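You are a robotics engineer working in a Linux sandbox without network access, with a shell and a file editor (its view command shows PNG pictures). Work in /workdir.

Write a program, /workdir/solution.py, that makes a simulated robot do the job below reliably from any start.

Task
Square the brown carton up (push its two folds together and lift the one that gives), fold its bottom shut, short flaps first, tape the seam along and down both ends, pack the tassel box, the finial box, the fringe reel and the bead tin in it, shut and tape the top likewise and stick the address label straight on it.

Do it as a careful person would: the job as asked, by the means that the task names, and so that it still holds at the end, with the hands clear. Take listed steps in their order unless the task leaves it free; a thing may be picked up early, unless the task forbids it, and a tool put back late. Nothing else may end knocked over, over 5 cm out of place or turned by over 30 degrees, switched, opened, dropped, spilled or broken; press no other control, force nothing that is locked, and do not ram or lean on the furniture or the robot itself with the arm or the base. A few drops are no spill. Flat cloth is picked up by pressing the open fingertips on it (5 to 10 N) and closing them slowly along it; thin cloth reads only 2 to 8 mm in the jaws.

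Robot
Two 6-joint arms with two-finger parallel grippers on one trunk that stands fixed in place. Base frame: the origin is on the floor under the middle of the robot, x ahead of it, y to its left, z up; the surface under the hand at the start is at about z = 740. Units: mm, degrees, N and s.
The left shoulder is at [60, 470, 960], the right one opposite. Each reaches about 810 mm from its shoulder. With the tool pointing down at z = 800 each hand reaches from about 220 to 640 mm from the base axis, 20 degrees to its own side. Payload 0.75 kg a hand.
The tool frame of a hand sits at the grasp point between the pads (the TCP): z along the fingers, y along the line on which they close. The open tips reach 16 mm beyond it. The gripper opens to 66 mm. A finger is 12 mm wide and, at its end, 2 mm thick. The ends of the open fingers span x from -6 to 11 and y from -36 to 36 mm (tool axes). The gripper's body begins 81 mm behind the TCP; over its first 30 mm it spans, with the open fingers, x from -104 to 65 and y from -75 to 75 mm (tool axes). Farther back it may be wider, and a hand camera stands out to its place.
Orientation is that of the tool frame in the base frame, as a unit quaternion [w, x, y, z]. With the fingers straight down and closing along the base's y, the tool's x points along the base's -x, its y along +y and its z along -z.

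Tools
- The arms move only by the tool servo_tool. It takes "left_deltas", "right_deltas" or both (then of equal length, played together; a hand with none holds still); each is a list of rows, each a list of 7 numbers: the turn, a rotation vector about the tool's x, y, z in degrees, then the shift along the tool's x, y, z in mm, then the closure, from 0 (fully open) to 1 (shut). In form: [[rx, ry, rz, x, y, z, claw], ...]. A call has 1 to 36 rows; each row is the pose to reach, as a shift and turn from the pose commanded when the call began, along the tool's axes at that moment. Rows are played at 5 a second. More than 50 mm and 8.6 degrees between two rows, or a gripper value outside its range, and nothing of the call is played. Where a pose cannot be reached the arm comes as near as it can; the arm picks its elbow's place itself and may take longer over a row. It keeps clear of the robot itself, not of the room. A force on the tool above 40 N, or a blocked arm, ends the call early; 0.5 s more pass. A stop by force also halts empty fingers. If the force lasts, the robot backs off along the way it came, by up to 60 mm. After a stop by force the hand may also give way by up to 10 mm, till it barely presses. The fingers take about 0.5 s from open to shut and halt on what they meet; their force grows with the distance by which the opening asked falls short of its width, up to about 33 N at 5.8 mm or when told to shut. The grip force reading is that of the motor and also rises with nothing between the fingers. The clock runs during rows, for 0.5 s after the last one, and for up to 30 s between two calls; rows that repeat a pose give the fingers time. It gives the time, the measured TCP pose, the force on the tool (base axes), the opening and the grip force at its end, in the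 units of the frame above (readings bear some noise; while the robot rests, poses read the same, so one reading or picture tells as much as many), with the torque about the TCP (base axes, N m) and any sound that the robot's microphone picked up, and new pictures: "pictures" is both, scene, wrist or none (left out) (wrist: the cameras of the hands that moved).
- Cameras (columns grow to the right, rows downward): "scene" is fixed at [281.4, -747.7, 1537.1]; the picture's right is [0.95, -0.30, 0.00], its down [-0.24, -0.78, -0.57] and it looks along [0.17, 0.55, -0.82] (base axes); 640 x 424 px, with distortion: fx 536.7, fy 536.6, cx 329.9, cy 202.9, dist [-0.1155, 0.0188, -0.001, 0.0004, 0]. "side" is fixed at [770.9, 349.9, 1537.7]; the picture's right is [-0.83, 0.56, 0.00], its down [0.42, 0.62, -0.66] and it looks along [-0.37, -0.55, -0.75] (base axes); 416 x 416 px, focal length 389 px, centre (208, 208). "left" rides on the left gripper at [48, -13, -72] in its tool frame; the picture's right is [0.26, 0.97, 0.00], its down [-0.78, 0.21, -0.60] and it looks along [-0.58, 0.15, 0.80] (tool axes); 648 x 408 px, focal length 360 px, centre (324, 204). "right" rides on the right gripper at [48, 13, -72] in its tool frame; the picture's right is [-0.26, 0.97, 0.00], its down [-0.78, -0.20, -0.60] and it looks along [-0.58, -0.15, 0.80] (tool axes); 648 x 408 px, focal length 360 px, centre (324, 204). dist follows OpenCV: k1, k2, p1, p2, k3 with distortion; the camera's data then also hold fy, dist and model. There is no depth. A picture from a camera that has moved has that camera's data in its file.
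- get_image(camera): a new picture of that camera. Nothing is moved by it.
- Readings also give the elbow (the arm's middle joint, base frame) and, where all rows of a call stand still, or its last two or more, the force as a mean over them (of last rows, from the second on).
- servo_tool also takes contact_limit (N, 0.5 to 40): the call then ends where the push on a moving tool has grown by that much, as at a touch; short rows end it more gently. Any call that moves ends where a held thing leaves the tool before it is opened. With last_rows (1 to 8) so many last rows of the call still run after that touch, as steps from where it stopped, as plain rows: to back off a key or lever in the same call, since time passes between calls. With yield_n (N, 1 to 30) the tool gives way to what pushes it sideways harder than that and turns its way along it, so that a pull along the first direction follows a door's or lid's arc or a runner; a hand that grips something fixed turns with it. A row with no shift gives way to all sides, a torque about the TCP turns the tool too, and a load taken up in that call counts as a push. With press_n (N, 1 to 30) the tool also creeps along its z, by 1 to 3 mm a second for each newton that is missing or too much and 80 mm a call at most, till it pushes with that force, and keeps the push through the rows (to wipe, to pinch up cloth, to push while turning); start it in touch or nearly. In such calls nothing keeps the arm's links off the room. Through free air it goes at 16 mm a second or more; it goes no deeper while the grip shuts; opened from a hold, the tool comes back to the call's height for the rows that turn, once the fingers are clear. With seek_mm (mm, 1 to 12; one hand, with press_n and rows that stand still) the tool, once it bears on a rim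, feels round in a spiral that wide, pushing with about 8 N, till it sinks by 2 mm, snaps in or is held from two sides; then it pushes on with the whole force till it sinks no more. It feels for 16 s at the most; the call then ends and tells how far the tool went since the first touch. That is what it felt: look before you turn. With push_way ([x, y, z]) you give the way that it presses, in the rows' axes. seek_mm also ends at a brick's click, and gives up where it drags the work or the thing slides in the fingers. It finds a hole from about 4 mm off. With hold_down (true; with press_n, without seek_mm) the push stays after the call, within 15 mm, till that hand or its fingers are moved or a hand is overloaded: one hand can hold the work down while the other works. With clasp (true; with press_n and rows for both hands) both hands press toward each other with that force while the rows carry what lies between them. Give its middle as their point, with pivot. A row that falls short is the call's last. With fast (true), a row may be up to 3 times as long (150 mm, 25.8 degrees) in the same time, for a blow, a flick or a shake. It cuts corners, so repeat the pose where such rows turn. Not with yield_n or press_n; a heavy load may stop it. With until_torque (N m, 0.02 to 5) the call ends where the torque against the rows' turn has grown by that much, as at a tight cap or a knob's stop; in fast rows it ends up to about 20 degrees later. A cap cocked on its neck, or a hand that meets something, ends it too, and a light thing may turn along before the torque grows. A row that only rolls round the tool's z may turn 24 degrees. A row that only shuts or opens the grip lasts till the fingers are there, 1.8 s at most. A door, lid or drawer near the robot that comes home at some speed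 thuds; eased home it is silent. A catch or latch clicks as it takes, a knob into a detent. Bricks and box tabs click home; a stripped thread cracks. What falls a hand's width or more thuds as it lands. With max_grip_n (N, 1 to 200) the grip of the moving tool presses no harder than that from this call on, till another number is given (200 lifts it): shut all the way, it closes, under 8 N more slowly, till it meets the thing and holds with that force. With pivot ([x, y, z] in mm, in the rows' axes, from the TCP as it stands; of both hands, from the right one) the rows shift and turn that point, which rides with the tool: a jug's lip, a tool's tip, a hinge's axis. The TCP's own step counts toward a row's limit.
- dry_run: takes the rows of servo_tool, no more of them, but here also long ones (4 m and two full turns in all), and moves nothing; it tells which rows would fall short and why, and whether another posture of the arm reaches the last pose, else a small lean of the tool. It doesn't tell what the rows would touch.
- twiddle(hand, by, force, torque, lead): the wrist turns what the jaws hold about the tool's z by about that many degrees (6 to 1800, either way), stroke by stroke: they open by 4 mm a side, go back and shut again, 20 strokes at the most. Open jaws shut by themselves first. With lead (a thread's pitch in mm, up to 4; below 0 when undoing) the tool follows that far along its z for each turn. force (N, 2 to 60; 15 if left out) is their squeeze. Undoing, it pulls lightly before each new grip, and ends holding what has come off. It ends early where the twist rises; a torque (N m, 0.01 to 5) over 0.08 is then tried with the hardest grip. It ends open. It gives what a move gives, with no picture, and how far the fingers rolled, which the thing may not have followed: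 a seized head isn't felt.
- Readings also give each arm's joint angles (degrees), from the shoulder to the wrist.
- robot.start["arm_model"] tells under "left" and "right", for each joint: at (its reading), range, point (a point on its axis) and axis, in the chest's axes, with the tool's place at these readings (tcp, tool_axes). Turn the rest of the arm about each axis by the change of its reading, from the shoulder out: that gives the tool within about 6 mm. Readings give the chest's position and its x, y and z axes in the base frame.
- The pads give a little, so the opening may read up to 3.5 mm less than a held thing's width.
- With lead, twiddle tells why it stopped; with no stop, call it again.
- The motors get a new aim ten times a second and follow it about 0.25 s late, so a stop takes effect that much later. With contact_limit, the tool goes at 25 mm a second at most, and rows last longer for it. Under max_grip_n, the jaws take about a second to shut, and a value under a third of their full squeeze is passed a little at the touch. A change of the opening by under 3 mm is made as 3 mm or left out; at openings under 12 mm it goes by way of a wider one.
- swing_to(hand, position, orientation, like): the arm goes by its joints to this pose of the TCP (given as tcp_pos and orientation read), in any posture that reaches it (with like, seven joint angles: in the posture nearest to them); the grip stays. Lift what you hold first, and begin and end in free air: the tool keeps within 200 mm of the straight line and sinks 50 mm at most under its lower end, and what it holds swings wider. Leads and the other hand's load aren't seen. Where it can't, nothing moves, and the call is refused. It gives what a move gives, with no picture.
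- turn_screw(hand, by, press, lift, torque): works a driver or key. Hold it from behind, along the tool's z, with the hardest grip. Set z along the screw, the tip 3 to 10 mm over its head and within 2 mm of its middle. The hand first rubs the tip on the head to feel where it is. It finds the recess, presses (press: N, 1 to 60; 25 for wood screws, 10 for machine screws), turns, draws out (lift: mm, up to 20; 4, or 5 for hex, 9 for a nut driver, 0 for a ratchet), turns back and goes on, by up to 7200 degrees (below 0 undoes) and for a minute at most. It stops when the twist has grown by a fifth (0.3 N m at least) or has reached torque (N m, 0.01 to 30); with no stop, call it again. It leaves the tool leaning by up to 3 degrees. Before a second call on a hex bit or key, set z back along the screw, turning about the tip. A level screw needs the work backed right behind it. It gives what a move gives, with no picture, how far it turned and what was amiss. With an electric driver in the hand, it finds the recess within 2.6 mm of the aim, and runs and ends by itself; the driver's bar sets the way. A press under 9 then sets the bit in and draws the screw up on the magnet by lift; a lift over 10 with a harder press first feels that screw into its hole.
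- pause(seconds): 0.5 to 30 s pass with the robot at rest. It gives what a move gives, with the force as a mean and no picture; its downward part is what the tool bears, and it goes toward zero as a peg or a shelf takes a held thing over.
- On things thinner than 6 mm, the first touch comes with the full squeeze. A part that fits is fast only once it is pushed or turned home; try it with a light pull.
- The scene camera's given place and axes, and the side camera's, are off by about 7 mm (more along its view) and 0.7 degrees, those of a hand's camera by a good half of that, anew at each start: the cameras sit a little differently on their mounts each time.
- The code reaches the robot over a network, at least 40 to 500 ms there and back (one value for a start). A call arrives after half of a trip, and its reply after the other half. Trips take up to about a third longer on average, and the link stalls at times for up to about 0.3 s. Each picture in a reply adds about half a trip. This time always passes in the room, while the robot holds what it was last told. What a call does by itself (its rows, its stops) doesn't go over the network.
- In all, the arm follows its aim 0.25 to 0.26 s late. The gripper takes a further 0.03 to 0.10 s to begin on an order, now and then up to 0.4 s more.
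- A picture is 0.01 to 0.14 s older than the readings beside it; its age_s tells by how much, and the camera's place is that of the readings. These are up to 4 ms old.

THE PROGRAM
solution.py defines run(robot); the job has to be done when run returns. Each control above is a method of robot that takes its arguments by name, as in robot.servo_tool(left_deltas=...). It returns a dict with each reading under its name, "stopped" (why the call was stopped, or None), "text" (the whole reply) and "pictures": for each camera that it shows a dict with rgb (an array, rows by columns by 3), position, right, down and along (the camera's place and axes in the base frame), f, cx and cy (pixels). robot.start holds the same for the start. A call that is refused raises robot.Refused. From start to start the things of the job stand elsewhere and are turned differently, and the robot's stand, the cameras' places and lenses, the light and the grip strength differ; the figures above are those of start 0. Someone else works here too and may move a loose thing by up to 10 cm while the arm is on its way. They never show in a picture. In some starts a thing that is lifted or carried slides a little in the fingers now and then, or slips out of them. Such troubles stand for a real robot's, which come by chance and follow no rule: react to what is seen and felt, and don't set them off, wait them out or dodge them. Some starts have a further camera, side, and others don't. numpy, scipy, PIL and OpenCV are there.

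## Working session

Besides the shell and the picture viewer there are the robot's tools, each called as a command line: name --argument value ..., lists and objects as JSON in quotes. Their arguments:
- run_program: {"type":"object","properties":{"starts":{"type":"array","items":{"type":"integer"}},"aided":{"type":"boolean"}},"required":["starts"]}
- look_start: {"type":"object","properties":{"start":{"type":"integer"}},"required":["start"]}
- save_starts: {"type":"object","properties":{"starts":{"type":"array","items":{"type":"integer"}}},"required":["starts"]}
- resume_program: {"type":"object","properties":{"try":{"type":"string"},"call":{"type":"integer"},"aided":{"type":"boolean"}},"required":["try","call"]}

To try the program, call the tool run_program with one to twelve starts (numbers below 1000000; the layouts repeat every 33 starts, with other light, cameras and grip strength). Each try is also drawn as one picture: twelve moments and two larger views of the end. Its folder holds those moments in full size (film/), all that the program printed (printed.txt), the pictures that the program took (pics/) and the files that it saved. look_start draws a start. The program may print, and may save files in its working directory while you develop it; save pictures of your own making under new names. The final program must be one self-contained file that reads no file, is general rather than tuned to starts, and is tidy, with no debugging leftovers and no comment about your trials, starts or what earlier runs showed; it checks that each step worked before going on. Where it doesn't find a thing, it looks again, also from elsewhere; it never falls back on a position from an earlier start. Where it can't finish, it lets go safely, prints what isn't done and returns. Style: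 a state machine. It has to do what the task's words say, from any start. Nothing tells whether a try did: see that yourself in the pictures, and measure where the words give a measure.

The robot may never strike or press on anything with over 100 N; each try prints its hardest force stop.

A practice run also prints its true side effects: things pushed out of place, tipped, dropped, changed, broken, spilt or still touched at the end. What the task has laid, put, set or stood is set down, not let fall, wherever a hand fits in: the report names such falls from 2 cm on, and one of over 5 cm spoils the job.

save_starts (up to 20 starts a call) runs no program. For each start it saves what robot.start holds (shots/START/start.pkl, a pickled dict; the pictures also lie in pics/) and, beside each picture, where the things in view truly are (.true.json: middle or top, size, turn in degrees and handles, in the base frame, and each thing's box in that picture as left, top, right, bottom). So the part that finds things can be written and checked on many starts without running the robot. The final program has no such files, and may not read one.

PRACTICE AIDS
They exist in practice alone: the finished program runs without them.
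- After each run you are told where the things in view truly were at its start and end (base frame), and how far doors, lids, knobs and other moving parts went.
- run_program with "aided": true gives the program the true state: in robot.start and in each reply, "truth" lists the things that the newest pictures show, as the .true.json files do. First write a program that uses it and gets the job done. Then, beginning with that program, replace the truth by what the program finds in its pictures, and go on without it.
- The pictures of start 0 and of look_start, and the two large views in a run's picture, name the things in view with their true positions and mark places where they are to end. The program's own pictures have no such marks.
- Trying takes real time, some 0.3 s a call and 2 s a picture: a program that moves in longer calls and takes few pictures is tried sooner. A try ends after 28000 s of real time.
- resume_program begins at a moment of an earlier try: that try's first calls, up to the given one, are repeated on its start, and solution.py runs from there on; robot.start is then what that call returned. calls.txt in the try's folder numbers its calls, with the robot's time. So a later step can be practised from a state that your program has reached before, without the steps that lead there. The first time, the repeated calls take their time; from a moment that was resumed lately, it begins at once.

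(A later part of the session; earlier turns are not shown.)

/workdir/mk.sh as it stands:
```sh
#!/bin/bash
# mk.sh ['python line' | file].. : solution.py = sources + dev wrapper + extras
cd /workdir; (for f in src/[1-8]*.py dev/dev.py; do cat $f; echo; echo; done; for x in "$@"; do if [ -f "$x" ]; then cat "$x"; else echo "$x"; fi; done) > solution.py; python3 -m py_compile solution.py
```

```bash
cd /workdir && cat src/70_label.py src/50_tape.py
```

```text
# ---------------------------------------------------------------- the label
# The label's frame: origin amid it, x along it from the end that stands out over the feeder, z up.

LABEL_HOLD = 14.0  # how far the fingertips reach onto the free end
LABEL_PITCH = 12.0
LABEL_DROOP = 25.0  # degrees by which it hangs from the fingers
LABEL_SPOT = Pose((8, -41, CARD / 2), rot_z(180))  # in the seam's frame: on the far long flap, along the seam
PEELING = ((35, 0), (0, 0), (55, 8), (75, 35), (80, 110))  # back and up from the label's place
LAYING = ((0, 90), (0, 22), (60, 45), (110, 110))


def label_way(label, grip, back, up, gap=None):
    return Way(label @ Pose((-back, 0, up)) @ grip, gap)


def label_grip(robot, label, spot):
    """The left hand's pose in the label's frame, a finger over and under its free end.

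    Also gives the joint angles before it, from which the wrist need not flip with the label, and their room.
    """
    arm, options = robot.left, []
    for skew, roll in product(range(-50, 31, 10), (90, -90)):
        grip = tip_at((LABEL_HOLD - LABEL[0] / 2, 0, 0), rot_y(LABEL_PITCH) @ aim(skew, 90, roll))
        peelings, layings = (arm.postures(finely([label_way(place, grip, *step).pose for step in steps]))
                             for place, steps in ((label, PEELING), (spot, LAYING)))
        free = min(robot.clearance(arm, q, leave_out=("table", "label")) for q in peelings[0])
        for peeling, laying in product(peelings, layings):
            room = min(min(arm.track_room(track), np.abs(track[:, 4]).min() - 10) + 5 for track in (peeling, laying))
            ease = min(room, free, 15) - abs(azimuth(grip.R[:, 2])) / 20 - 8 * (peeling[0, 4] * laying[0, 4] < 0)
            options.append((grip, peeling[0], ease - np.abs(peeling[0] - arm.goal).max() / 500))
    return max(options, key=lambda option: option[2])


def hover_over_label(robot, place):
    robot.travel(left=[Way(overview(robot, robot.left, place.p, 300), OPENING)])
    return robot.left


def take_label(robot, label, grip, before):
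    """Peels the label off its feeder."""
    arm = robot.left
    at, *away = (label_way(label, grip, *step) for step in PEELING[1:])
    robot.reach({"left": Way(before, 26)})
    robot.go(arm, at, speed=40)
    robot.set_gap(arm, 0, rows=4)
    robot.go(arm, *away[:-1], speed=40)
    robot.go(arm, away[-1], speed=95)
    arm.held, arm.carried = 0.1, np.array([(*grip.inverse()((along, 0, 0)), 45) for along in (-10, 25)])


def show_label(robot, spot, grip):
    """Brings the left hand over the spot; gives the right camera's picture, and whether that shows the label held."""
    robot.travel(left=[label_way(spot, grip, *step) for step in LAYING])
    shot, = look_from(robot, right=carton_view(robot, robot.right, spot.p))
    sheet = spot @ Pose((LABEL_HOLD - LABEL[0] / 2, 0, LAYING[0][1]), rot_y(LABEL_DROOP))
    points = sheet(list(product(range(35, 90, 10), range(-24, 25, 12), [0])))
    return shot, sample(shot.tinted("white"), shot.project(points)).mean() > 0.5


def stick_label(robot, spot, grip):
    """Lays the label down; the right hand pins its far end while the left one slips out, then dabs it on."""
    def dab(along, height, push=0.0):
        return Way(spot @ tip_at((along, 0, height + 3), aim(180, 30)), gap=40, push=-push * UP)

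    left, right = robot.left, robot.right
    left.carried = np.zeros((0, 4))
    robot.travel(right=[dab(90, 90), dab(-45, 0)])
    robot.go(left, label_way(spot, grip, -2, 50), label_way(spot, grip, 0, 22), speed=40)
    robot.go(right, dab(44, 25), speed=100)
    robot.move({"right": dab(44, 0)}, {"right": dab(44, 0, 7), "rows": 3},
               {"left": label_way(spot, grip, 0, 28, 14), "rows": 3},
               {"left": label_way(spot, grip, 30, 28)}, {"left": label_way(spot, grip, 60, 45)}, speed=30)
    left.empty()
    robot.go(left, label_way(spot, grip, 110, 110), speed=100)
    legs = []
    for here, there in ((44, 22), (22, 0), (0, -22), (-22, -44)):
        legs += [{"right": dab(here, 10), "rows": 2}, {"right": dab(there, 10)},
                 {"right": dab(there, 0, 7), "rows": 3}, {"rows": 1}]
    robot.move(*legs, {"right": dab(-44, 10), "rows": 2}, {"right": dab(-30, 70)}, speed=70)
# ---------------------------------------------------------------- the tape gun
# The gun's frame, as it lies on its side: x to the nose, z up.

ROLLER = vec(141.5, -50.5, 0)
ROLLER_RADIUS = 12.0
GUN_WEIGHT = 4.5
GUN_HEIGHT = 29.0  # of its frame over the table
WALL_PRESS, TOP_PRESS = {-1: 6.0, 1: 7.0}, 9.5  # N on the right end, the left end and the flaps
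GUN_BALLS = np.array([(35, 10, 0, 56), (100, -25, 0, 36), (140, -50, 0, 26), (-90, -17, 0, 18), (-138, -17, 0, 18)])
HANDLE_HOLD, HANDLE_LEAN = (-39, -17, -17.5), 48.0  # so the hand's body bears on the handle if the nose droops
HANDLE_WIDTH, HANDLE_TOP = 22.0, 20.5  # the second is z of fingertips that rest on it
GUN_GRIP = tip_at(HANDLE_HOLD, aim(0, HANDLE_LEAN, 180))  # the hand's pose in the gun's frame
RIDING = 9.0  # mm by which the roller lags upward if an edge holds it up
WALL_RUN, LEG = LENGTH / 2 + CARD + ROLLER_RADIUS, -50.0  # x of the roller on an end wall, and z at the strip's ends


def gun_joints(arm, gun):
    """The joint angles for taking the gun, with the wrist bent the way that taping needs."""
    for twist in sorted(range(-12, 13, 2), key=abs):
        tracks = arm.postures([gun.shifted(GUN_HEIGHT * UP) @ tip_at(HANDLE_HOLD, aim(twist, HANDLE_LEAN, 180))])
        q = max((track[0] for track in tracks), key=lambda q: q[4])
        if q[4] > 15 and arm.room(q) > 2:
            return q
    raise Trouble("the tape gun is out of reach")


def hover_over_gun(robot, gun):
    arm = robot.right
    q = gun_joints(arm, gun)
    robot.reach({"right": Way(arm.hover(q, 200), OPENING)})
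    robot.go(arm, arm.hover(q, 130), arm.hover(q, 75), speed=120)
    return arm


def feel_handle(robot, gun):
    """Lowers the right fingertips onto the gun's handle; gives by how much it lies higher than it seems to."""
    arm = robot.right
    resting = arm.true_pose(gun_joints(arm, gun)).shifted((HANDLE_TOP - HANDLE_HOLD[2]) * UP)
    robot.go(arm, Way(resting.shifted(25 * UP), 14), speed=50)
    bearing = []
    for height in range(12, -16, -3):
        robot.move({"right": Way(resting.shifted(height * UP))}, {"rows": 1}, speed=30)
        bearing.append(arm.lag[2] + arm.force[2] / 3)
        if bearing[-1] > bearing[0] + 3.5:
            higher = arm.pose.p[2] - resting.p[2]
            robot.go(arm, resting.shifted(25 * UP), speed=50)
            robot.set_gap(arm, OPENING)
            return higher
    raise Trouble("the tape gun's handle is not to be felt")


def lower_to(robot, arm, pose):
    """Sinks to a pose in two steps, and makes up in the second for what the first fell short."""
    robot.move({arm.name: Way(pose.shifted(8 * UP))}, {"rows": 1}, speed=50)
    robot.move({arm.name: Way(pose.shifted(-np.clip(arm.lag[2], -3, 3) * UP))}, {"rows": 1}, speed=30)


def take_gun(robot, gun):
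    """Takes the gun from under the right hand."""
    arm = robot.right
    q = gun_joints(arm, gun)
    lower_to(robot, arm, arm.true_pose(q))
    robot.move({"right": Way(gap=20), "rows": 6}, {"right": Way(gap=0)}, {"rows": 4})
    if abs(arm.gap - HANDLE_WIDTH) > 5:
        let_go(robot, arm, OPENING)
        raise Trouble("the tape gun is not in the fingers")
    in_hand = GUN_GRIP.inverse()
    arm.held, arm.load, arm.point = HANDLE_WIDTH, (GUN_WEIGHT, in_hand((10, 0, 0))), in_hand(ROLLER)
    arm.carried = np.column_stack([in_hand(GUN_BALLS[:, :3]), GUN_BALLS[:, 3]])
    robot.go(arm, *(arm.hover(q, height) for height in (25, 60, 120, 250)), speed=120)


def roller_way(seam, grip, x, z, tilt, normal=0.0, press=0.0, pull=0.0, skew=0.0):
    """The roller's axis at x, z from the middle of the shut face, the handle `tilt` over the way it goes."""
    c, s = cos_sin(tilt)
    axes = rot_z(skew) @ np.array([[-c, -s, 0], [0, 0, 1], [-s, c, 0]])
    gun = Pose(vec(x, 0, z + CARD / 2) - axes @ ROLLER, axes)
    c, s = cos_sin(normal)
    return Way(seam @ gun @ grip, push=seam.R @ (press * vec(c, 0, -s) + pull * vec(s, 0, c)))


def wall_tilts(arm, seam):
    """The gun's tilts at the upper edges of both end walls, as square to them as the arm reaches, or else None."""
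    def reached(x, z, tilts):
        for tilt in tilts:
            if max(arm.room(track[0]) for track in arm.postures([roller_way(seam, GUN_GRIP, x, z, tilt).pose])) > 9:
                return tilt
        return None

    return reached(-WALL_RUN, 8, range(144, 131, -3)), reached(WALL_RUN + 10, -4, range(18, 31, 3))


def steady_way(seam, height, push=0.0, brace=0.0):
    """The left fingertips on the far long flap, out of the gun's way."""
    return Way(seam @ tip_at((75, -62, height + 7), aim(125, 48)), gap=20, push=seam.R @ vec(brace, 0, -push))


def tape_seam(robot, seam, rack, droop):
    """One strip: up the right end, along the seam and down the left end, where lifting the gun cuts it.

    Tells whether the tape was heard to unwind on each face, and not to tear between them. The roller has to lie flat,
    so it allows for the angle by which the end walls are racked and for that by which the gun may droop.
    The gun twists in the fingers unless it pushes lengthwise, so it is turned in the air at each edge.
    """
    def roller(x, z, tilt, *push):
        return roller_way(seam, grip, x, z, tilt, *push, skew=rack * (abs(tilt - 84) > 30))

    def on_wall(side, z, tilt):
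        return roller(side * (WALL_RUN - yielded[side]), z, tilt, 90 + 90 * side, WALL_PRESS[side])

    def follow(side):
        """The grip and the carton give way, which would take the push off the roller."""
        yielded[side] = np.clip(yielded[side] - side * right.lag @ along - 2, -3, 10)

    def gets_round_edge(z):
        """The roller meets the left end at z; if that is too high, it rides up on the wall's upper edge."""
        yielded[1] = 0
        robot.go(right, roller(146, z, last))
        robot.move({"right": roller(wall, z, last), "rows": 2},
                   {"right": on_wall(1, z, last), "left": steady_way(seam, 0, 22, 2), "rows": 5}, {"rows": 1}, speed=30)
        follow(1)
        robot.move({"right": on_wall(1, z, last), "rows": 2}, {"right": on_wall(1, z - 8, last + 1)}, speed=30)
        return right.lag[2] < RIDING

    left, right, along, yielded = robot.left, robot.right, seam.R[:, 0], {-1: 0, 1: 0}
    grip = Pose(HANDLE_HOLD, rot_y(-droop)) @ Pose(-vec(*HANDLE_HOLD)) @ GUN_GRIP
    wall, top, (first, last) = WALL_RUN, ROLLER_RADIUS, wall_tilts(right, seam)
    low, end = min(first - 4, 132), max(last + 2, 28)
    robot.travel(right=[roller(-155, 70, 100), roller(-wall, LEG, low), roller(0, top, 80), roller(wall, LEG, end)])
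    robot.go(right, roller(-162, 0, low - 10), roller(-150, LEG, low))
    holding, _ = left.pose((0, 0, TIP)), robot.sounds()
    robot.move({"right": roller(-wall, LEG, low)}, {"right": on_wall(-1, LEG, low), "rows": 4}, speed=30)
    follow(-1)
    robot.move({"right": on_wall(-1, LEG, low), "rows": 3},
               {"right": on_wall(-1, -34, low + (first - low) / 3)}, speed=30)
    begun = robot.sounds()[-1:] == ["rip"]
    robot.go(right, on_wall(-1, 0, first), speed=30)
    robot.go(right, roller(-126, 14, first, 0, 2.5), roller(-116, 26, first - 6), speed=30)
    seam = seam.shifted(along * 0.6 * np.clip((left.pose((0, 0, TIP)) - holding) @ along, -12, 12))
    robot.go(right, roller(-112, 27, 84), roller(-111, 23, 84))
    robot.move({"right": roller(-111, top, 84, 90, TOP_PRESS), "rows": 5}, {"rows": 2},
               {"right": roller(-10, top, 80, 90, TOP_PRESS, 0.5)}, speed=40)
    longer = (seam.inverse() @ right.pose @ grip.inverse())(ROLLER)[2] - top - CARD / 2
    grip = grip.shifted(vec(-np.clip(longer, -6, 6), 0, 0))
    robot.go(left, hold_way(seam, 30, ASTRIDE), steady_way(seam, 30), steady_way(seam, 0), speed=100)
    robot.move({"left": steady_way(seam, 0, 22), "rows": 3}, {"right": roller(110, top, 78, 90, TOP_PRESS, 0.5)},
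               {"right": roller(128, 9, 78, 90, 7, 0.5)}, {"right": roller(146, 6, 78)}, speed=40)
    under_edge = np.clip(longer, -6, 0) - 5
    if not gets_round_edge(under_edge):
        robot.go(right, roller(146, 6, last), speed=40)
        gets_round_edge(under_edge - 8)
    across = robot.sounds()
    follow(1)
    robot.go(right, on_wall(1, -34, end - (end - last) / 3), speed=30)
    down = robot.sounds()
    follow(1)
    robot.move({"right": on_wall(1, LEG, end)}, {"rows": 2}, speed=30)
    further, arrived = robot.sounds(), right.lag[2] < RIDING
    robot.move({"right": roller(148, LEG + 5, end + 4), "left": steady_way(seam, 0, 10), "rows": 3},
               {"right": roller(164, -20, 45)}, {"right": roller(162, 45, 55)}, {"right": roller(90, 110, 70)},
               {"right": roller(-20, 140, 85), "left": steady_way(seam, 80)}, speed=120)
    return begun and arrived and across.count("rip") > 4 and "rip" in down + further and "snap" not in across + down


def return_gun(robot, gun):
    arm = robot.right
    q = gun_joints(arm, gun)
    robot.reach({"right": Way(arm.hover(q, 250))})
    robot.go(arm, *(arm.hover(q, height) for height in (120, 60, 25)), speed=120)
    lower_to(robot, arm, arm.true_pose(q))
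    let_go(robot, arm, OPENING)
    robot.go(arm, *(arm.hover(q, height) for height in (25, 60, 120, 200)), speed=120)


def tape_share(shots, seam):
    """Of the spots along the seam and down its ends that face a camera, the share that are as red as tape."""
    def redness(shot, point, offsets):
        red, green, _ = np.median(shot.colours(shot.project(seam(vec(*point) + np.outer(offsets, (0, 1, 0))))), axis=0)
        return np.log((red + 0.01) / (green + 0.01))

    def shows(shot, point):
        strip = min(redness(shot, point, side * np.arange(3, 10)) for side in (-1, 1))
        return strip > redness(shot, point, np.r_[-58:-42, 42:58]) + 0.035

    spots = [((x, 0, CARD), UP) for x in range(-110, 111, 10)]
    spots += [((side * (LENGTH / 2 + CARD), 0, -down), vec(side, 0, 0)) for side in (-1, 1) for down in (15, 25, 35)]
    votes = [[shows(shot, point) for shot in shots if unit(seam.inverse()(shot.camera().p) - point) @ normal > 0.28]
             for point, normal in spots]
    return sum(map(any, votes)) / max(sum(map(bool, votes)), 1)
```

```bash
cd /workdir && ./mk.sh "CFG['peek']=False" && cat dev/resume.txt | tail -3; cp -r src /tmp/src_094
```

```text
089_start148 44
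```

run_program --starts '[185,186,187,188,189,190,191,192,193,194,195,196]'

```text
start 185: the program ran to its end; ended at 866 s after 346 calls; force stops 0; side effects: none; picture: runs/095_start185/film.png
truly, at the start (base frame, mm): brown carton middle [394.0, -109.0, 742.0], turned -94.0 degrees; tassel box middle [310.0, 131.0, 755.0], turned 99.0 degrees; brown carton inside top [349.0, -106.0, 828.0], turned -94.0 degrees; finial box middle [355.0, 305.0, 757.0], turned 37.0 degrees; fringe reel middle [401.0, 105.0, 759.0], turned -123.0 degrees; bead tin middle [222.0, 140.0, 757.0], turned 107.0 degrees; address label middle [522.0, 163.0, 815.0], turned -76.0 degrees; brown carton left bottom flap middle [306.0, -68.0, 749.0], turned to 0.0 degrees (shut 90.0, open 0.0); brown carton left wall middle [396.0, -74.0, 749.0], turned to 2.0 degrees (shut 90.0, open 0.0); brown carton front bottom flap middle [300.0, -103.0, 742.0], turned to 0.0 degrees (shut 90.0, open 0.0); brown carton left top flap middle [485.0, -79.0, 749.0], turned to 0.0 degrees (shut 90.0, open 0.0); brown carton front top flap middle [487.0, -114.0, 742.0], turned to 0.0 degrees (shut 90.0, open 0.0); label feeder middle [548.0, 169.0, 777.0], turned -76.0 degrees; brown carton back bottom flap middle [289.0, -272.0, 752.0], turned to 0.0 degrees (shut 90.0, open 0.0); brown carton back wall middle [383.0, -278.0, 752.0], turned to 178.0 degrees (shut 90.0, open 0.0); brown carton right bottom flap middle [291.0, -308.0, 745.0], turned to -0.0 degrees (shut 90.0, open 0.0)
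truly, at the end (base frame, mm): brown carton middle [434.0, -79.0, 792.0], turned -49.0 degrees; tassel box middle [398.0, -110.0, 762.0], turned 128.0 degrees; brown carton inside top [368.0, -136.0, 748.0], turned -49.0 degrees; finial box middle [336.0, -158.0, 763.0], turned -50.0 degrees; fringe reel middle [403.0, -103.0, 796.0], turned -126.0 degrees; bead tin middle [337.0, -159.0, 797.0], turned -133.0 degrees; address label middle [390.0, -101.0, 845.0], turned -139.0 degrees; red tape gun middle [409.0, -495.0, 769.0], turned 26.0 degrees; brown carton right top flap middle [419.0, -193.0, 839.0], turned to 90.0 degrees (shut 90.0, open 0.0); brown carton back top flap middle [332.0, -161.0, 843.0], turned to 90.3 degrees (shut 90.0, open 0.0); brown carton right wall middle [446.0, -226.0, 792.0], turned to 91.5 degrees (shut 90.0, open 0.0); brown carton back wall middle [300.0, -189.0, 792.0], turned to 88.5 degrees (shut 90.0, open 0.0); label feeder middle [548.0, 169.0, 777.0], turned -76.0 degrees; brown carton front top flap middle [401.0, -107.0, 843.0], turned to 90.3 degrees (shut 90.0, open 0.0); brown carton right bottom flap middle [419.0, -193.0, 745.0], turned to 89.7 degrees (shut 90.0, open 0.0); brown carton left top flap middle [314.0, -75.0, 838.0], turned to 91.6 degrees (shut 90.0, open 0.0)
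truly, parts that move: brown carton left bottom flap turns from 90 (shut) to 0 (open) degrees: 0 at the start, 0 to 167.6 on the way, 89.7 at the end; brown carton left wall turns from 90 (shut) to 0 (open) degrees: 2 at the start, 2 to 135 on the way, 91.5 at the end; brown carton front bottom flap turns from 90 (shut) to 0 (open) degrees: 0 at the start, 0 to 90.3 on the way, 90 at the end; brown carton left top flap turns from 90 (shut) to 0 (open) degrees: 0 at the start, 0 to 167.1 on the way, 91.6 at the end; brown carton front top flap turns from 90 (shut) to 0 (open) degrees: 0 at the start, 0 to 90.3 on the way, 90.3 at the end; brown carton back bottom flap turns from 90 (shut) to 0 (open) degrees: 0 at the start, 0 to 90.3 on the way, 90 at the end; brown carton back wall turns from 90 (shut) to 0 (open) degrees: 178 at the start, 45 to 178 on the way, 88.5 at the end; brown carton right bottom flap turns from 90 (shut) to 0 (open) degrees: -0 at the start, -0 to 159.1 on the way, 89.7 at the end

start 186: the program ran to its end; ended at 828 s after 340 calls; force stops 0; side effects: none; picture: runs/095_start186/film.png
truly, at the start (base frame, mm): brown carton middle [438.0, -93.0, 742.0], turned -85.0 degrees; tassel box middle [400.0, 104.0, 755.0], turned -61.0 degrees; brown carton inside top [394.0, -97.0, 828.0], turned -85.0 degrees; finial box middle [382.0, 303.0, 757.0], turned -83.0 degrees; fringe reel middle [528.0, 102.0, 759.0], turned -174.0 degrees; bead tin middle [487.0, 220.0, 757.0], turned 124.0 degrees; address label middle [598.0, 219.0, 815.0], turned -76.0 degrees; brown carton left bottom flap middle [345.0, -66.0, 749.0], turned to 0.0 degrees (shut 90.0, open 0.0); brown carton front bottom flap middle [345.0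, -102.0, 742.0], turned to 0.0 degrees (shut 90.0, open 0.0); brown carton left wall middle [435.0, -58.0, 749.0], turned to 2.0 degrees (shut 90.0, open 0.0); brown carton left top flap middle [524.0, -50.0, 749.0], turned to 0.0 degrees (shut 90.0, open 0.0); brown carton back bottom flap middle [361.0, -271.0, 752.0], turned to 0.0 degrees (shut 90.0, open 0.0); brown carton front top flap middle [532.0, -84.0, 742.0], turned to 0.0 degrees (shut 90.0, open 0.0); brown carton back wall middle [454.0, -262.0, 752.0], turned to 178.0 degrees (shut 90.0, open 0.0); brown carton right bottom flap middle [368.0, -306.0, 745.0], turned to -0.0 degrees (shut 90.0, open 0.0); brown carton right wall middle [457.0, -297.0, 745.0], turned to 2.0 degrees (shut 90.0, open 0.0)
truly, at the end (base frame, mm): brown carton middle [453.0, -92.0, 792.0], turned -44.0 degrees; tassel box middle [417.0, -130.0, 762.0], turned -45.0 degrees; brown carton inside top [393.0, -155.0, 748.0], turned -44.0 degrees; finial box middle [367.0, -183.0, 763.0], turned -44.0 degrees; fringe reel middle [426.0, -120.0, 796.0], turned 178.0 degrees; bead tin middle [366.0, -179.0, 797.0], turned 111.0 degrees; address label middle [411.0, -117.0, 845.0], turned -134.0 degrees; brown carton right top flap middle [449.0, -207.0, 839.0], turned to 90.2 degrees (shut 90.0, open 0.0); brown carton back top flap middle [359.0, -183.0, 843.0], turned to 90.3 degrees (shut 90.0, open 0.0); brown carton back wall middle [330.0, -215.0, 792.0], turned to 88.4 degrees (shut 90.0, open 0.0); brown carton right wall middle [480.0, -237.0, 792.0], turned to 91.6 degrees (shut 90.0, open 0.0); red tape gun middle [544.0, -459.0, 769.0], turned 14.0 degrees; brown carton front top flap middle [423.0, -123.0, 843.0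], turned to 90.3 degrees (shut 90.0, open 0.0); label feeder middle [624.0, 225.0, 777.0], turned -76.0 degrees; brown carton left top flap middle [333.0, -100.0, 838.0], turned to 91.8 degrees (shut 90.0, open 0.0); brown carton back bottom flap middle [359.0, -183.0, 742.0], turned to 90.0 degrees (shut 90.0, open 0.0)
truly, parts that move: brown carton left bottom flap turns from 90 (shut) to 0 (open) degrees: 0 at the start, 0 to 167.3 on the way, 89.7 at the end; brown carton front bottom flap turns from 90 (shut) to 0 (open) degrees: 0 at the start, 0 to 90.3 on the way, 90 at the end; brown carton left wall turns from 90 (shut) to 0 (open) degrees: 2 at the start, 2 to 135 on the way, 91.6 at the end; brown carton left top flap turns from 90 (shut) to 0 (open) degrees: 0 at the start, 0 to 167.9 on the way, 91.8 at the end; brown carton back bottom flap turns from 90 (shut) to 0 (open) degrees: 0 at the start, 0 to 90.3 on the way, 90 at the end; brown carton front top flap turns from 90 (shut) to 0 (open) degrees: 0 at the start, 0 to 90.3 on the way, 90.3 at the end; brown carton back wall turns from 90 (shut) to 0 (open) degrees: 178 at the start, 45 to 178 on the way, 88.4 at the end; brown carton right bottom flap turns from 90 (shut) to 0 (open) degrees: -0 at the start, -0 to 159.5 on the way, 89.7 at the end

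start 187: the program ran to its end; ended at 907 s after 410 calls; force stops 1, the hardest at 40 N; side effects: none; picture: runs/095_start187/film.png
truly, at the start (base frame, mm): brown carton middle [488.0, -203.0, 742.0], turned -90.0 degrees; tassel box middle [344.0, 185.0, 755.0], turned -87.0 degrees; brown carton inside top [444.0, -203.0, 828.0], turned -90.0 degrees; finial box middle [306.0, -26.0, 757.0], turned -134.0 degrees; fringe reel middle [427.0, 155.0, 759.0], turned 146.0 degrees; bead tin middle [440.0, -11.0, 757.0], turned -25.0 degrees; address label middle [552.0, 68.0, 815.0], turned -64.0 degrees; brown carton back bottom flap middle [395.0, -373.0, 752.0], turned to 0.0 degrees (shut 90.0, open 0.0); brown carton back wall middle [489.0, -373.0, 752.0], turned to 178.0 degrees (shut 90.0, open 0.0); brown carton front bottom flap middle [395.0, -203.0, 742.0], turned to 0.0 degrees (shut 90.0, open 0.0); brown carton left bottom flap middle [398.0, -168.0, 749.0], turned to 0.0 degrees (shut 90.0, open 0.0); brown carton left wall middle [488.0, -168.0, 749.0], turned to 2.0 degrees (shut 90.0, open 0.0); brown carton right bottom flap middle [399.0, -408.0, 745.0], turned to -0.0 degrees (shut 90.0, open 0.0); brown carton back top flap middle [583.0, -373.0, 752.0], turned to 0.0 degrees (shut 90.0, open 0.0); brown carton front top flap middle [582.0, -203.0, 742.0], turned to 0.0 degrees (shut 90.0, open 0.0); brown carton left top flap middle [578.0, -168.0, 749.0], turned to 0.0 degrees (shut 90.0, open 0.0)
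truly, at the end (base frame, mm): brown carton middle [454.0, -144.0, 792.0], turned -50.0 degrees; tassel box middle [414.0, -175.0, 762.0], turned -51.0 degrees; brown carton inside top [388.0, -200.0, 748.0], turned -50.0 degrees; finial box middle [358.0, -226.0, 763.0], turned -50.0 degrees; fringe reel middle [423.0, -172.0, 796.0], turned 123.0 degrees; bead tin middle [358.0, -224.0, 797.0], turned -31.0 degrees; address label middle [413.0, -164.0, 845.0], turned -140.0 degrees; red tape gun middle [449.0, -561.0, 769.0], turned -9.0 degrees; brown carton right top flap middle [438.0, -258.0, 839.0], turned to 90.0 degrees (shut 90.0, open 0.0); brown carton back top flap middle [352.0, -226.0, 843.0], turned to 90.2 degrees (shut 90.0, open 0.0); brown carton right wall middle [465.0, -292.0, 792.0], turned to 91.3 degrees (shut 90.0, open 0.0); brown carton back wall middle [319.0, -254.0, 792.0], turned to 88.7 degrees (shut 90.0, open 0.0); brown carton front top flap middle [421.0, -172.0, 843.0], turned to 90.3 degrees (shut 90.0, open 0.0); brown carton left top flap middle [335.0, -140.0, 839.0], turned to 90.9 degrees (shut 90.0, open 0.0); brown carton back bottom flap middle [352.0, -226.0, 742.0], turned to 90.0 degrees (shut 90.0, open 0.0)
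truly, parts that move: brown carton back bottom flap turns from 90 (shut) to 0 (open) degrees: 0 at the start, 0 to 90.3 on the way, 90 at the end; brown carton back wall turns from 90 (shut) to 0 (open) degrees: 178 at the start, 45 to 178 on the way, 88.7 at the end; brown carton front bottom flap turns from 90 (shut) to 0 (open) degrees: 0 at the start, 0 to 90.3 on the way, 90 at the end; brown carton left bottom flap turns from 90 (shut) to 0 (open) degrees: 0 at the start, 0 to 167.5 on the way, 89.7 at the end; brown carton left wall turns from 90 (shut) to 0 (open) degrees: 2 at the start, 2 to 135 on the way, 91.3 at the end; brown carton right bottom flap turns from 90 (shut) to 0 (open) degrees: -0 at the start, -0 to 159.1 on the way, 89.7 at the end; brown carton back top flap turns from 90 (shut) to 0 (open) degrees: 0 at the start, -4.6 to 90.3 on the way, 90.2 at the end; brown carton front top flap turns from 90 (shut) to 0 (open) degrees: 0 at the start, 0 to 90.3 on the way, 90.3 at the end

start 188: the program ran to its end; ended at 1024 s after 449 calls; force stops 0; side effects: none; picture: runs/095_start188/film.png
truly, at the start (base frame, mm): tassel box middle [335.0, -30.0, 755.0], turned -139.0 degrees; brown carton inside top [457.0, -226.0, 828.0], turned -117.0 degrees; finial box middle [332.0, 206.0, 757.0], turned 67.0 degrees; fringe reel middle [471.0, -45.0, 759.0], turned -33.0 degrees; bead tin middle [544.0, 176.0, 757.0], turned 83.0 degrees; address label middle [597.0, 9.0, 815.0], turned -109.0 degrees; pale spindle middle [510.0, 754.0, 791.0], turned -90.0 degrees; bulb block middle [405.0, 780.0, 751.0], turned -90.0 degrees; pale spindle middle [510.0, 802.0, 791.0], turned -90.0 degrees; pale spindle middle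 [510.0, 850.0, 791.0], turned -90.0 degrees; spindle rack middle [510.0, 850.0, 750.0], turned -90.0 degrees; pale spindle middle [510.0, 898.0, 791.0], turned -90.0 degrees; brown carton front bottom flap middle [413.0, -204.0, 742.0], turned to 0.0 degrees (shut 90.0, open 0.0); brown carton left bottom flap middle [432.0, -175.0, 749.0], turned to 0.0 degrees (shut 90.0, open 0.0); brown carton back bottom flap middle [336.0, -356.0, 752.0], turned to 0.0 degrees (shut 90.0, open 0.0); amber silk panel middle [624.0, 860.0, 827.0], turned -90.0 degrees
truly, at the end (base frame, mm): brown carton middle [444.0, -94.0, 792.0], turned -46.0 degrees; tassel box middle [418.0, -124.0, 762.0], turned -52.0 degrees; brown carton inside top [382.0, -155.0, 748.0], turned -46.0 degrees; fringe reel middle [416.0, -120.0, 796.0], turned -4.0 degrees; bead tin middle [356.0, -179.0, 799.0], turned 65.0 degrees; address label middle [402.0, -118.0, 845.0], turned -136.0 degrees; brown carton right top flap middle [436.0, -209.0, 839.0], turned to 90.1 degrees (shut 90.0, open 0.0); brown carton back top flap middle [348.0, -182.0, 843.0], turned to 90.3 degrees (shut 90.0, open 0.0); brown carton right wall middle [465.0, -241.0, 792.0], turned to 91.2 degrees (shut 90.0, open 0.0); brown carton back wall middle [317.0, -212.0, 792.0], turned to 88.8 degrees (shut 90.0, open 0.0); brown carton front top flap middle [413.0, -124.0, 843.0], turned to 90.3 degrees (shut 90.0, open 0.0); brown carton left top flap middle [325.0, -97.0, 838.0], turned to 91.4 degrees (shut 90.0, open 0.0); red tape gun middle [501.0, -671.0, 769.0], turned 12.0 degrees; brown carton back bottom flap middle [348.0, -182.0, 742.0], turned to 90.0 degrees (shut 90.0, open 0.0)
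truly, parts that move: brown carton front bottom flap turns from 90 (shut) to 0 (open) degrees: 0 at the start, 0 to 90.3 on the way, 90 at the end; brown carton left bottom flap turns from 90 (shut) to 0 (open) degrees: 0 at the start, 0 to 167.3 on the way, 89.7 at the end; brown carton back bottom flap turns from 90 (shut) to 0 (open) degrees: 0 at the start, 0 to 90.3 on the way, 90 at the end; brown carton left wall turns from 90 (shut) to 0 (open) degrees: 2 at the start, 2 to 135 on the way, 91.2 at the end; brown carton left top flap turns from 90 (shut) to 0 (open) degrees: 0 at the start, 0 to 167.9 on the way, 91.4 at the end; brown carton back wall turns from 90 (shut) to 0 (open) degrees: 178 at the start, 45 to 178 on the way, 88.8 at the end; brown carton back top flap turns from 90 (shut) to 0 (open) degrees: 0 at the start, -4.4 to 90.3 on the way, 90.3 at the end; brown carton front top flap turns from 90 (shut) to 0 (open) degrees: 0 at the start, 0 to 90.3 on the way, 90.3 at the end

start 189: the program ran to its end; ended at 899 s after 370 calls; force stops 0; side effects: none; picture: runs/095_start189/film.png
truly, at the start (base frame, mm): brown carton middle [428.0, -124.0, 742.0], turned -53.0 degrees; tassel box middle [323.0, 69.0, 755.0], turned -7.0 degrees; brown carton inside top [392.0, -151.0, 828.0], turned -53.0 degrees; finial box middle [342.0, 225.0, 757.0], turned -44.0 degrees; fringe reel middle [454.0, 134.0, 759.0], turned 110.0 degrees; bead tin middle [508.0, 231.0, 757.0], turned 77.0 degrees; address label middle [566.0, 109.0, 815.0], turned -112.0 degrees; brown carton left bottom flap middle [334.0, -150.0, 749.0], turned to 0.0 degrees (shut 90.0, open 0.0); brown carton left wall middle [407.0, -96.0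, 749.0], turned to 2.0 degrees (shut 90.0, open 0.0); brown carton front bottom flap middle [352.0, -180.0, 742.0], turned to 0.0 degrees (shut 90.0, open 0.0); brown carton left top flap middle [479.0, -42.0, 749.0], turned to 0.0 degrees (shut 90.0, open 0.0); brown carton front top flap middle [503.0, -68.0, 742.0], turned to 0.0 degrees (shut 90.0, open 0.0); brown carton back bottom flap middle [454.0, -317.0, 752.0], turned to 0.0 degrees (shut 90.0, open 0.0); brown carton back wall middle [529.0, -260.0, 752.0], turned to 178.0 degrees (shut 90.0, open 0.0); brown carton back top flap middle [604.0, -204.0, 752.0], turned to 0.0 degrees (shut 90.0, open 0.0); label feeder middle [590.0, 99.0, 777.0], turned -112.0 degrees
truly, at the end (base frame, mm): brown carton middle [454.0, -94.0, 792.0], turned -45.0 degrees; tassel box middle [419.0, -127.0, 762.0], turned -49.0 degrees; brown carton inside top [392.0, -155.0, 748.0], turned -45.0 degrees; finial box middle [366.0, -180.0, 763.0], turned -44.0 degrees; fringe reel middle [426.0, -119.0, 796.0], turned 88.0 degrees; bead tin middle [360.0, -177.0, 797.0], turned 62.0 degrees; address label middle [412.0, -119.0, 845.0], turned -136.0 degrees; brown carton right top flap middle [447.0, -208.0, 839.0], turned to 90.0 degrees (shut 90.0, open 0.0); brown carton back top flap middle [358.0, -182.0, 843.0], turned to 90.3 degrees (shut 90.0, open 0.0); red tape gun middle [510.0, -498.0, 769.0], turned 10.0 degrees; brown carton back wall middle [327.0, -213.0, 792.0], turned to 88.4 degrees (shut 90.0, open 0.0); brown carton right wall middle [476.0, -240.0, 792.0], turned to 91.6 degrees (shut 90.0, open 0.0); brown carton front top flap middle [423.0, -124.0, 843.0], turned to 90.3 degrees (shut 90.0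, open 0.0); brown carton left top flap middle [334.0, -98.0, 838.0], turned to 91.8 degrees (shut 90.0, open 0.0); brown carton back bottom flap middle [358.0, -182.0, 742.0], turned to 90.0 degrees (shut 90.0, open 0.0)
truly, parts that move: brown carton left bottom flap turns from 90 (shut) to 0 (open) degrees: 0 at the start, 0 to 167.7 on the way, 89.7 at the end; brown carton left wall turns from 90 (shut) to 0 (open) degrees: 2 at the start, 2 to 135 on the way, 91.6 at the end; brown carton front bottom flap turns from 90 (shut) to 0 (open) degrees: 0 at the start, 0 to 90.3 on the way, 90 at the end; brown carton left top flap turns from 90 (shut) to 0 (open) degrees: 0 at the start, 0 to 167.5 on the way, 91.8 at the end; brown carton front top flap turns from 90 (shut) to 0 (open) degrees: 0 at the start, 0 to 90.3 on the way, 90.3 at the end; brown carton back bottom flap turns from 90 (shut) to 0 (open) degrees: 0 at the start, 0 to 90.3 on the way, 90 at the end; brown carton back wall turns from 90 (shut) to 0 (open) degrees: 178 at the start, 45 to 178 on the way, 88.4 at the end; brown carton back top flap turns from 90 (shut) to 0 (open) degrees: 0 at the start, -3.3 to 90.3 on the way, 90.3 at the end

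start 190: the program ran to its end; ended at 857 s after 371 calls; force stops 0; side effects: none; picture: runs/095_start190/film.png
truly, at the start (base frame, mm): brown carton middle [499.0, -219.0, 742.0], turned -82.0 degrees; tassel box middle [427.0, -44.0, 755.0], turned 4.0 degrees; brown carton inside top [455.0, -225.0, 828.0], turned -82.0 degrees; finial box middle [363.0, 68.0, 757.0], turned -5.0 degrees; fringe reel middle [467.0, 58.0, 759.0], turned -42.0 degrees; bead tin middle [448.0, 163.0, 757.0], turned 58.0 degrees; address label middle [568.0, 107.0, 815.0], turned -94.0 degrees; brown carton back bottom flap middle [429.0, -400.0, 752.0], turned to 0.0 degrees (shut 90.0, open 0.0); brown carton back wall middle [522.0, -387.0, 752.0], turned to 178.0 degrees (shut 90.0, open 0.0); brown carton front bottom flap middle [406.0, -231.0, 742.0], turned to 0.0 degrees (shut 90.0, open 0.0); label feeder middle [594.0, 105.0, 777.0], turned -94.0 degrees; brown carton left bottom flap middle [405.0, -196.0, 749.0], turned to 0.0 degrees (shut 90.0, open 0.0); brown carton left wall middle [495.0, -184.0, 749.0], turned to 2.0 degrees (shut 90.0, open 0.0); brown carton back top flap middle [615.0, -375.0, 752.0], turned to 0.0 degrees (shut 90.0, open 0.0); brown carton front top flap middle [592.0, -206.0, 742.0], turned to 0.0 degrees (shut 90.0, open 0.0); brown carton left top flap middle [584.0, -172.0, 749.0], turned to 0.0 degrees (shut 90.0, open 0.0)
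truly, at the end (base frame, mm): brown carton middle [444.0, -96.0, 792.0], turned -43.0 degrees; tassel box middle [424.0, -120.0, 762.0], turned 128.0 degrees; brown carton inside top [385.0, -159.0, 748.0], turned -43.0 degrees; finial box middle [361.0, -184.0, 763.0], turned -43.0 degrees; fringe reel middle [418.0, -125.0, 796.0], turned -60.0 degrees; bead tin middle [356.0, -185.0, 797.0], turned 61.0 degrees; address label middle [403.0, -119.0, 845.0], turned -133.0 degrees; brown carton right top flap middle [441.0, -211.0, 839.0], turned to 90.1 degrees (shut 90.0, open 0.0); brown carton back top flap middle [352.0, -188.0, 843.0], turned to 90.3 degrees (shut 90.0, open 0.0); brown carton back wall middle [322.0, -219.0, 792.0], turned to 88.7 degrees (shut 90.0, open 0.0); brown carton right wall middle [471.0, -241.0, 792.0], turned to 91.3 degrees (shut 90.0, open 0.0); brown carton front top flap middle [414.0, -127.0, 843.0], turned to 90.3 degrees (shut 90.0, open 0.0); brown carton left top flap middle [325.0, -104.0, 838.0], turned to 91.2 degrees (shut 90.0, open 0.0); brown carton back bottom flap middle [352.0, -188.0, 742.0], turned to 90.0 degrees (shut 90.0, open 0.0)
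truly, parts that move: brown carton back bottom flap turns from 90 (shut) to 0 (open) degrees: 0 at the start, 0 to 90.3 on the way, 90 at the end; brown carton back wall turns from 90 (shut) to 0 (open) degrees: 178 at the start, 45 to 178 on the way, 88.7 at the end; brown carton front bottom flap turns from 90 (shut) to 0 (open) degrees: 0 at the start, 0 to 90.3 on the way, 90 at the end; brown carton left bottom flap turns from 90 (shut) to 0 (open) degrees: 0 at the start, 0 to 167.5 on the way, 89.7 at the end; brown carton left wall turns from 90 (shut) to 0 (open) degrees: 2 at the start, 2 to 135 on the way, 91.3 at the end; brown carton back top flap turns from 90 (shut) to 0 (open) degrees: 0 at the start, -4.7 to 90.3 on the way, 90.3 at the end; brown carton front top flap turns from 90 (shut) to 0 (open) degrees: 0 at the start, -0.2 to 90.3 on the way, 90.3 at the end; brown carton left top flap turns from 90 (shut) to 0 (open) degrees: 0 at the start, 0 to 167.7 on the way, 91.2 at the end

start 191: the program ran to its end; ended at 785 s after 344 calls; force stops 0; side effects: none; picture: runs/095_start191/film.png
truly, at the start (base frame, mm): brown carton middle [427.0, -145.0, 742.0], turned -72.0 degrees; tassel box middle [332.0, 132.0, 755.0], turned 83.0 degrees; brown carton inside top [385.0, -159.0, 828.0], turned -72.0 degrees; finial box middle [415.0, 180.0, 757.0], turned -78.0 degrees; fringe reel middle [423.0, 72.0, 759.0], turned -78.0 degrees; bead tin middle [374.0, 295.0, 757.0], turned -62.0 degrees; address label middle [576.0, 162.0, 815.0], turned -78.0 degrees; brown carton left bottom flap middle [331.0, -139.0, 749.0], turned to 0.0 degrees (shut 90.0, open 0.0); brown carton front bottom flap middle [338.0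, -174.0, 742.0], turned to 0.0 degrees (shut 90.0, open 0.0); brown carton left wall middle [416.0, -112.0, 749.0], turned to 2.0 degrees (shut 90.0, open 0.0); brown carton left top flap middle [502.0, -84.0, 749.0], turned to 0.0 degrees (shut 90.0, open 0.0); brown carton front top flap middle [516.0, -117.0, 742.0], turned to 0.0 degrees (shut 90.0, open 0.0); brown carton back bottom flap middle [390.0, -336.0, 752.0], turned to 0.0 degrees (shut 90.0, open 0.0); brown carton back wall middle [479.0, -307.0, 752.0], turned to 178.0 degrees (shut 90.0, open 0.0); brown carton right bottom flap middle [404.0, -368.0, 745.0], turned to -0.0 degrees (shut 90.0, open 0.0); brown carton right wall middle [490.0, -341.0, 745.0], turned to 2.0 degrees (shut 90.0, open 0.0)
truly, at the end (base frame, mm): brown carton middle [447.0, -94.0, 792.0], turned -49.0 degrees; tassel box middle [409.0, -127.0, 762.0], turned 129.0 degrees; brown carton inside top [382.0, -152.0, 748.0], turned -49.0 degrees; finial box middle [353.0, -178.0, 763.0], turned -49.0 degrees; fringe reel middle [415.0, -122.0, 796.0], turned -84.0 degrees; bead tin middle [345.0, -175.0, 797.0], turned -112.0 degrees; address label middle [402.0, -117.0, 845.0], turned -139.0 degrees; brown carton right top flap middle [433.0, -209.0, 839.0], turned to 90.0 degrees (shut 90.0, open 0.0); brown carton back top flap middle [346.0, -178.0, 843.0], turned to 90.3 degrees (shut 90.0, open 0.0); brown carton right wall middle [461.0, -242.0, 792.0], turned to 91.1 degrees (shut 90.0, open 0.0); brown carton back wall middle [314.0, -206.0, 792.0], turned to 88.9 degrees (shut 90.0, open 0.0); brown carton front top flap middle [414.0, -123.0, 843.0], turned to 90.3 degrees (shut 90.0, open 0.0); red tape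 gun middle [582.0, -531.0, 769.0], turned 14.0 degrees; brown carton right bottom flap middle [433.0, -209.0, 745.0], turned to 89.7 degrees (shut 90.0, open 0.0); label feeder middle [601.0, 167.0, 777.0], turned -78.0 degrees; brown carton left top flap middle [328.0, -92.0, 838.0], turned to 91.0 degrees (shut 90.0, open 0.0)
truly, parts that move: brown carton left bottom flap turns from 90 (shut) to 0 (open) degrees: 0 at the start, 0 to 167.8 on the way, 89.7 at the end; brown carton front bottom flap turns from 90 (shut) to 0 (open) degrees: 0 at the start, 0 to 90.3 on the way, 90 at the end; brown carton left wall turns from 90 (shut) to 0 (open) degrees: 2 at the start, 2 to 135 on the way, 91.1 at the end; brown carton left top flap turns from 90 (shut) to 0 (open) degrees: 0 at the start, 0 to 167.2 on the way, 91 at the end; brown carton front top flap turns from 90 (shut) to 0 (open) degrees: 0 at the start, 0 to 90.3 on the way, 90.3 at the end; brown carton back bottom flap turns from 90 (shut) to 0 (open) degrees: 0 at the start, 0 to 90.3 on the way, 90 at the end; brown carton back wall turns from 90 (shut) to 0 (open) degrees: 178 at the start, 45 to 178 on the way, 88.9 at the end; brown carton right bottom flap turns from 90 (shut) to 0 (open) degrees: -0 at the start, -0 to 159 on the way, 89.7 at the end

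start 192: the program ran to its end; ended at 870 s after 343 calls; force stops 0; side effects: none; picture: runs/095_start192/film.png
truly, at the start (base frame, mm): brown carton middle [485.0, -65.0, 742.0], turned -90.0 degrees; tassel box middle [370.0, 140.0, 755.0], turned -2.0 degrees; brown carton inside top [440.0, -65.0, 828.0], turned -90.0 degrees; finial box middle [375.0, 242.0, 757.0], turned 161.0 degrees; fringe reel middle [391.0, 317.0, 759.0], turned 93.0 degrees; bead tin middle [496.0, 156.0, 757.0], turned -42.0 degrees; address label middle [590.0, 180.0, 815.0], turned -90.0 degrees; brown carton left bottom flap middle [395.0, -30.0, 749.0], turned to 0.0 degrees (shut 90.0, open 0.0); brown carton front bottom flap middle [391.0, -65.0, 742.0], turned to 0.0 degrees (shut 90.0, open 0.0); brown carton left wall middle [485.0, -30.0, 749.0], turned to 2.0 degrees (shut 90.0, open 0.0); brown carton back bottom flap middle [391.0, -235.0, 752.0], turned to 0.0 degrees (shut 90.0, open 0.0); brown carton right bottom flap middle [395.0, -270.0, 745.0], turned to -0.0 degrees (shut 90.0, open 0.0); brown carton back wall middle [485.0, -235.0, 752.0], turned to 178.0 degrees (shut 90.0, open 0.0); brown carton left top flap middle [575.0, -30.0, 749.0], turned to 0.0 degrees (shut 90.0, open 0.0); brown carton right wall middle [485.0, -270.0, 745.0], turned to 2.0 degrees (shut 90.0, open 0.0); brown carton front top flap middle [579.0, -65.0, 742.0], turned to 0.0 degrees (shut 90.0, open 0.0)
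truly, at the end (base frame, mm): brown carton middle [457.0, -93.0, 792.0], turned -42.0 degrees; tassel box middle [423.0, -128.0, 762.0], turned -43.0 degrees; brown carton inside top [399.0, -157.0, 748.0], turned -42.0 degrees; finial box middle [373.0, -183.0, 763.0], turned 137.0 degrees; fringe reel middle [431.0, -121.0, 796.0], turned 35.0 degrees; bead tin middle [369.0, -181.0, 797.0], turned -54.0 degrees; address label middle [412.0, -120.0, 845.0], turned -133.0 degrees; brown carton back top flap middle [366.0, -186.0, 843.0], turned to 90.3 degrees (shut 90.0, open 0.0); brown carton right top flap middle [456.0, -207.0, 839.0], turned to 90.0 degrees (shut 90.0, open 0.0); red tape gun middle [512.0, -487.0, 769.0], turned 5.0 degrees; brown carton back wall middle [337.0, -218.0, 792.0], turned to 88.3 degrees (shut 90.0, open 0.0); brown carton right wall middle [487.0, -237.0, 792.0], turned to 91.7 degrees (shut 90.0, open 0.0); brown carton front top flap middle [428.0, -125.0, 843.0], turned to 90.3 degrees (shut 90.0, open 0.0); label feeder middle [616.0, 180.0, 777.0], turned -90.0 degrees; brown carton left top flap middle [338.0, -103.0, 838.0], turned to 92.0 degrees (shut 90.0, open 0.0); brown carton back bottom flap middle [366.0, -186.0, 742.0], turned to 90.0 degrees (shut 90.0, open 0.0)
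truly, parts that move: brown carton left bottom flap turns from 90 (shut) to 0 (open) degrees: 0 at the start, 0 to 167.7 on the way, 89.7 at the end; brown carton front bottom flap turns from 90 (shut) to 0 (open) degrees: 0 at the start, 0 to 90.3 on the way, 90 at the end; brown carton left wall turns from 90 (shut) to 0 (open) degrees: 2 at the start, 2 to 135 on the way, 91.7 at the end; brown carton back bottom flap turns from 90 (shut) to 0 (open) degrees: 0 at the start, 0 to 90.3 on the way, 90 at the end; brown carton right bottom flap turns from 90 (shut) to 0 (open) degrees: -0 at the start, -0 to 159.6 on the way, 89.7 at the end; brown carton back wall turns from 90 (shut) to 0 (open) degrees: 178 at the start, 45 to 178 on the way, 88.3 at the end; brown carton left top flap turns from 90 (shut) to 0 (open) degrees: 0 at the start, 0 to 167.8 on the way, 92 at the end; brown carton right wall turns from 90 (shut) to 0 (open) degrees: 2 at the start, 2 to 135 on the way, 91.7 at the end

start 193: the program ran to its end; ended at 857 s after 352 calls; force stops 0; side effects: none; picture: runs/095_start193/film.png
truly, at the start (base frame, mm): brown carton middle [403.0, -65.0, 742.0], turned -101.0 degrees; tassel box middle [431.0, 427.0, 755.0], turned -74.0 degrees; brown carton inside top [359.0, -56.0, 828.0], turned -101.0 degrees; finial box middle [323.0, 230.0, 757.0], turned 92.0 degrees; fringe reel middle [439.0, 157.0, 759.0], turned -64.0 degrees; bead tin middle [446.0, 307.0, 757.0], turned -159.0 degrees; address label middle [555.0, 230.0, 815.0], turned -110.0 degrees; label feeder middle [579.0, 222.0, 777.0], turned -110.0 degrees; brown carton left bottom flap middle [322.0, -12.0, 749.0], turned to 0.0 degrees (shut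 90.0, open 0.0); brown carton front bottom flap middle [311.0, -46.0, 742.0], turned to 0.0 degrees (shut 90.0, open 0.0); brown carton left wall middle [410.0, -30.0, 749.0], turned to 2.0 degrees (shut 90.0, open 0.0); brown carton back bottom flap middle [277.0, -212.0, 752.0], turned to 0.0 degrees (shut 90.0, open 0.0); brown carton back wall middle [369.0, -231.0, 752.0], turned to 178.0 degrees (shut 90.0, open 0.0); brown carton right bottom flap middle [274.0, -247.0, 745.0], turned to -0.0 degrees (shut 90.0, open 0.0); brown carton left top flap middle [498.0, -48.0, 749.0], turned to 0.0 degrees (shut 90.0, open 0.0); brown carton front top flap middle [495.0, -83.0, 742.0], turned to 0.0 degrees (shut 90.0, open 0.0)
truly, at the end (base frame, mm): brown carton middle [448.0, -78.0, 792.0], turned -46.0 degrees; tassel box middle [414.0, -112.0, 762.0], turned -46.0 degrees; brown carton inside top [386.0, -139.0, 748.0], turned -46.0 degrees; finial box middle [358.0, -164.0, 763.0], turned 134.0 degrees; fringe reel middle [417.0, -104.0, 796.0], turned -152.0 degrees; bead tin middle [357.0, -160.0, 797.0], turned -175.0 degrees; address label middle [406.0, -99.0, 845.0], turned -136.0 degrees; red tape gun middle [418.0, -459.0, 769.0], turned 4.0 degrees; brown carton right top flap middle [440.0, -192.0, 839.0], turned to 90.0 degrees (shut 90.0, open 0.0); brown carton back top flap middle [351.0, -165.0, 843.0], turned to 90.3 degrees (shut 90.0, open 0.0); brown carton right wall middle [469.0, -224.0, 792.0], turned to 91.7 degrees (shut 90.0, open 0.0); brown carton back wall middle [320.0, -195.0, 792.0], turned to 88.3 degrees (shut 90.0, open 0.0); label feeder middle [579.0, 222.0, 777.0], turned -110.0 degrees; brown carton front top flap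 middle [417.0, -108.0, 843.0], turned to 90.3 degrees (shut 90.0, open 0.0); brown carton left top flap middle [328.0, -81.0, 838.0], turned to 92.1 degrees (shut 90.0, open 0.0); brown carton back bottom flap middle [351.0, -165.0, 742.0], turned to 90.0 degrees (shut 90.0, open 0.0)
truly, parts that move: brown carton left bottom flap turns from 90 (shut) to 0 (open) degrees: 0 at the start, 0 to 167.9 on the way, 89.7 at the end; brown carton front bottom flap turns from 90 (shut) to 0 (open) degrees: 0 at the start, 0 to 90.3 on the way, 90 at the end; brown carton left wall turns from 90 (shut) to 0 (open) degrees: 2 at the start, 2 to 135 on the way, 91.7 at the end; brown carton back bottom flap turns from 90 (shut) to 0 (open) degrees: 0 at the start, 0 to 90.3 on the way, 90 at the end; brown carton back wall turns from 90 (shut) to 0 (open) degrees: 178 at the start, 45 to 178 on the way, 88.3 at the end; brown carton right bottom flap turns from 90 (shut) to 0 (open) degrees: -0 at the start, -0 to 159.5 on the way, 89.7 at the end; brown carton left top flap turns from 90 (shut) to 0 (open) degrees: 0 at the start, 0 to 167.5 on the way, 92.1 at the end; brown carton front top flap turns from 90 (shut) to 0 (open) degrees: 0 at the start, 0 to 90.3 on the way, 90.3 at the end

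start 194: the program ran to its end; ended at 916 s after 404 calls; force stops 0; side effects: none; picture: runs/095_start194/film.png
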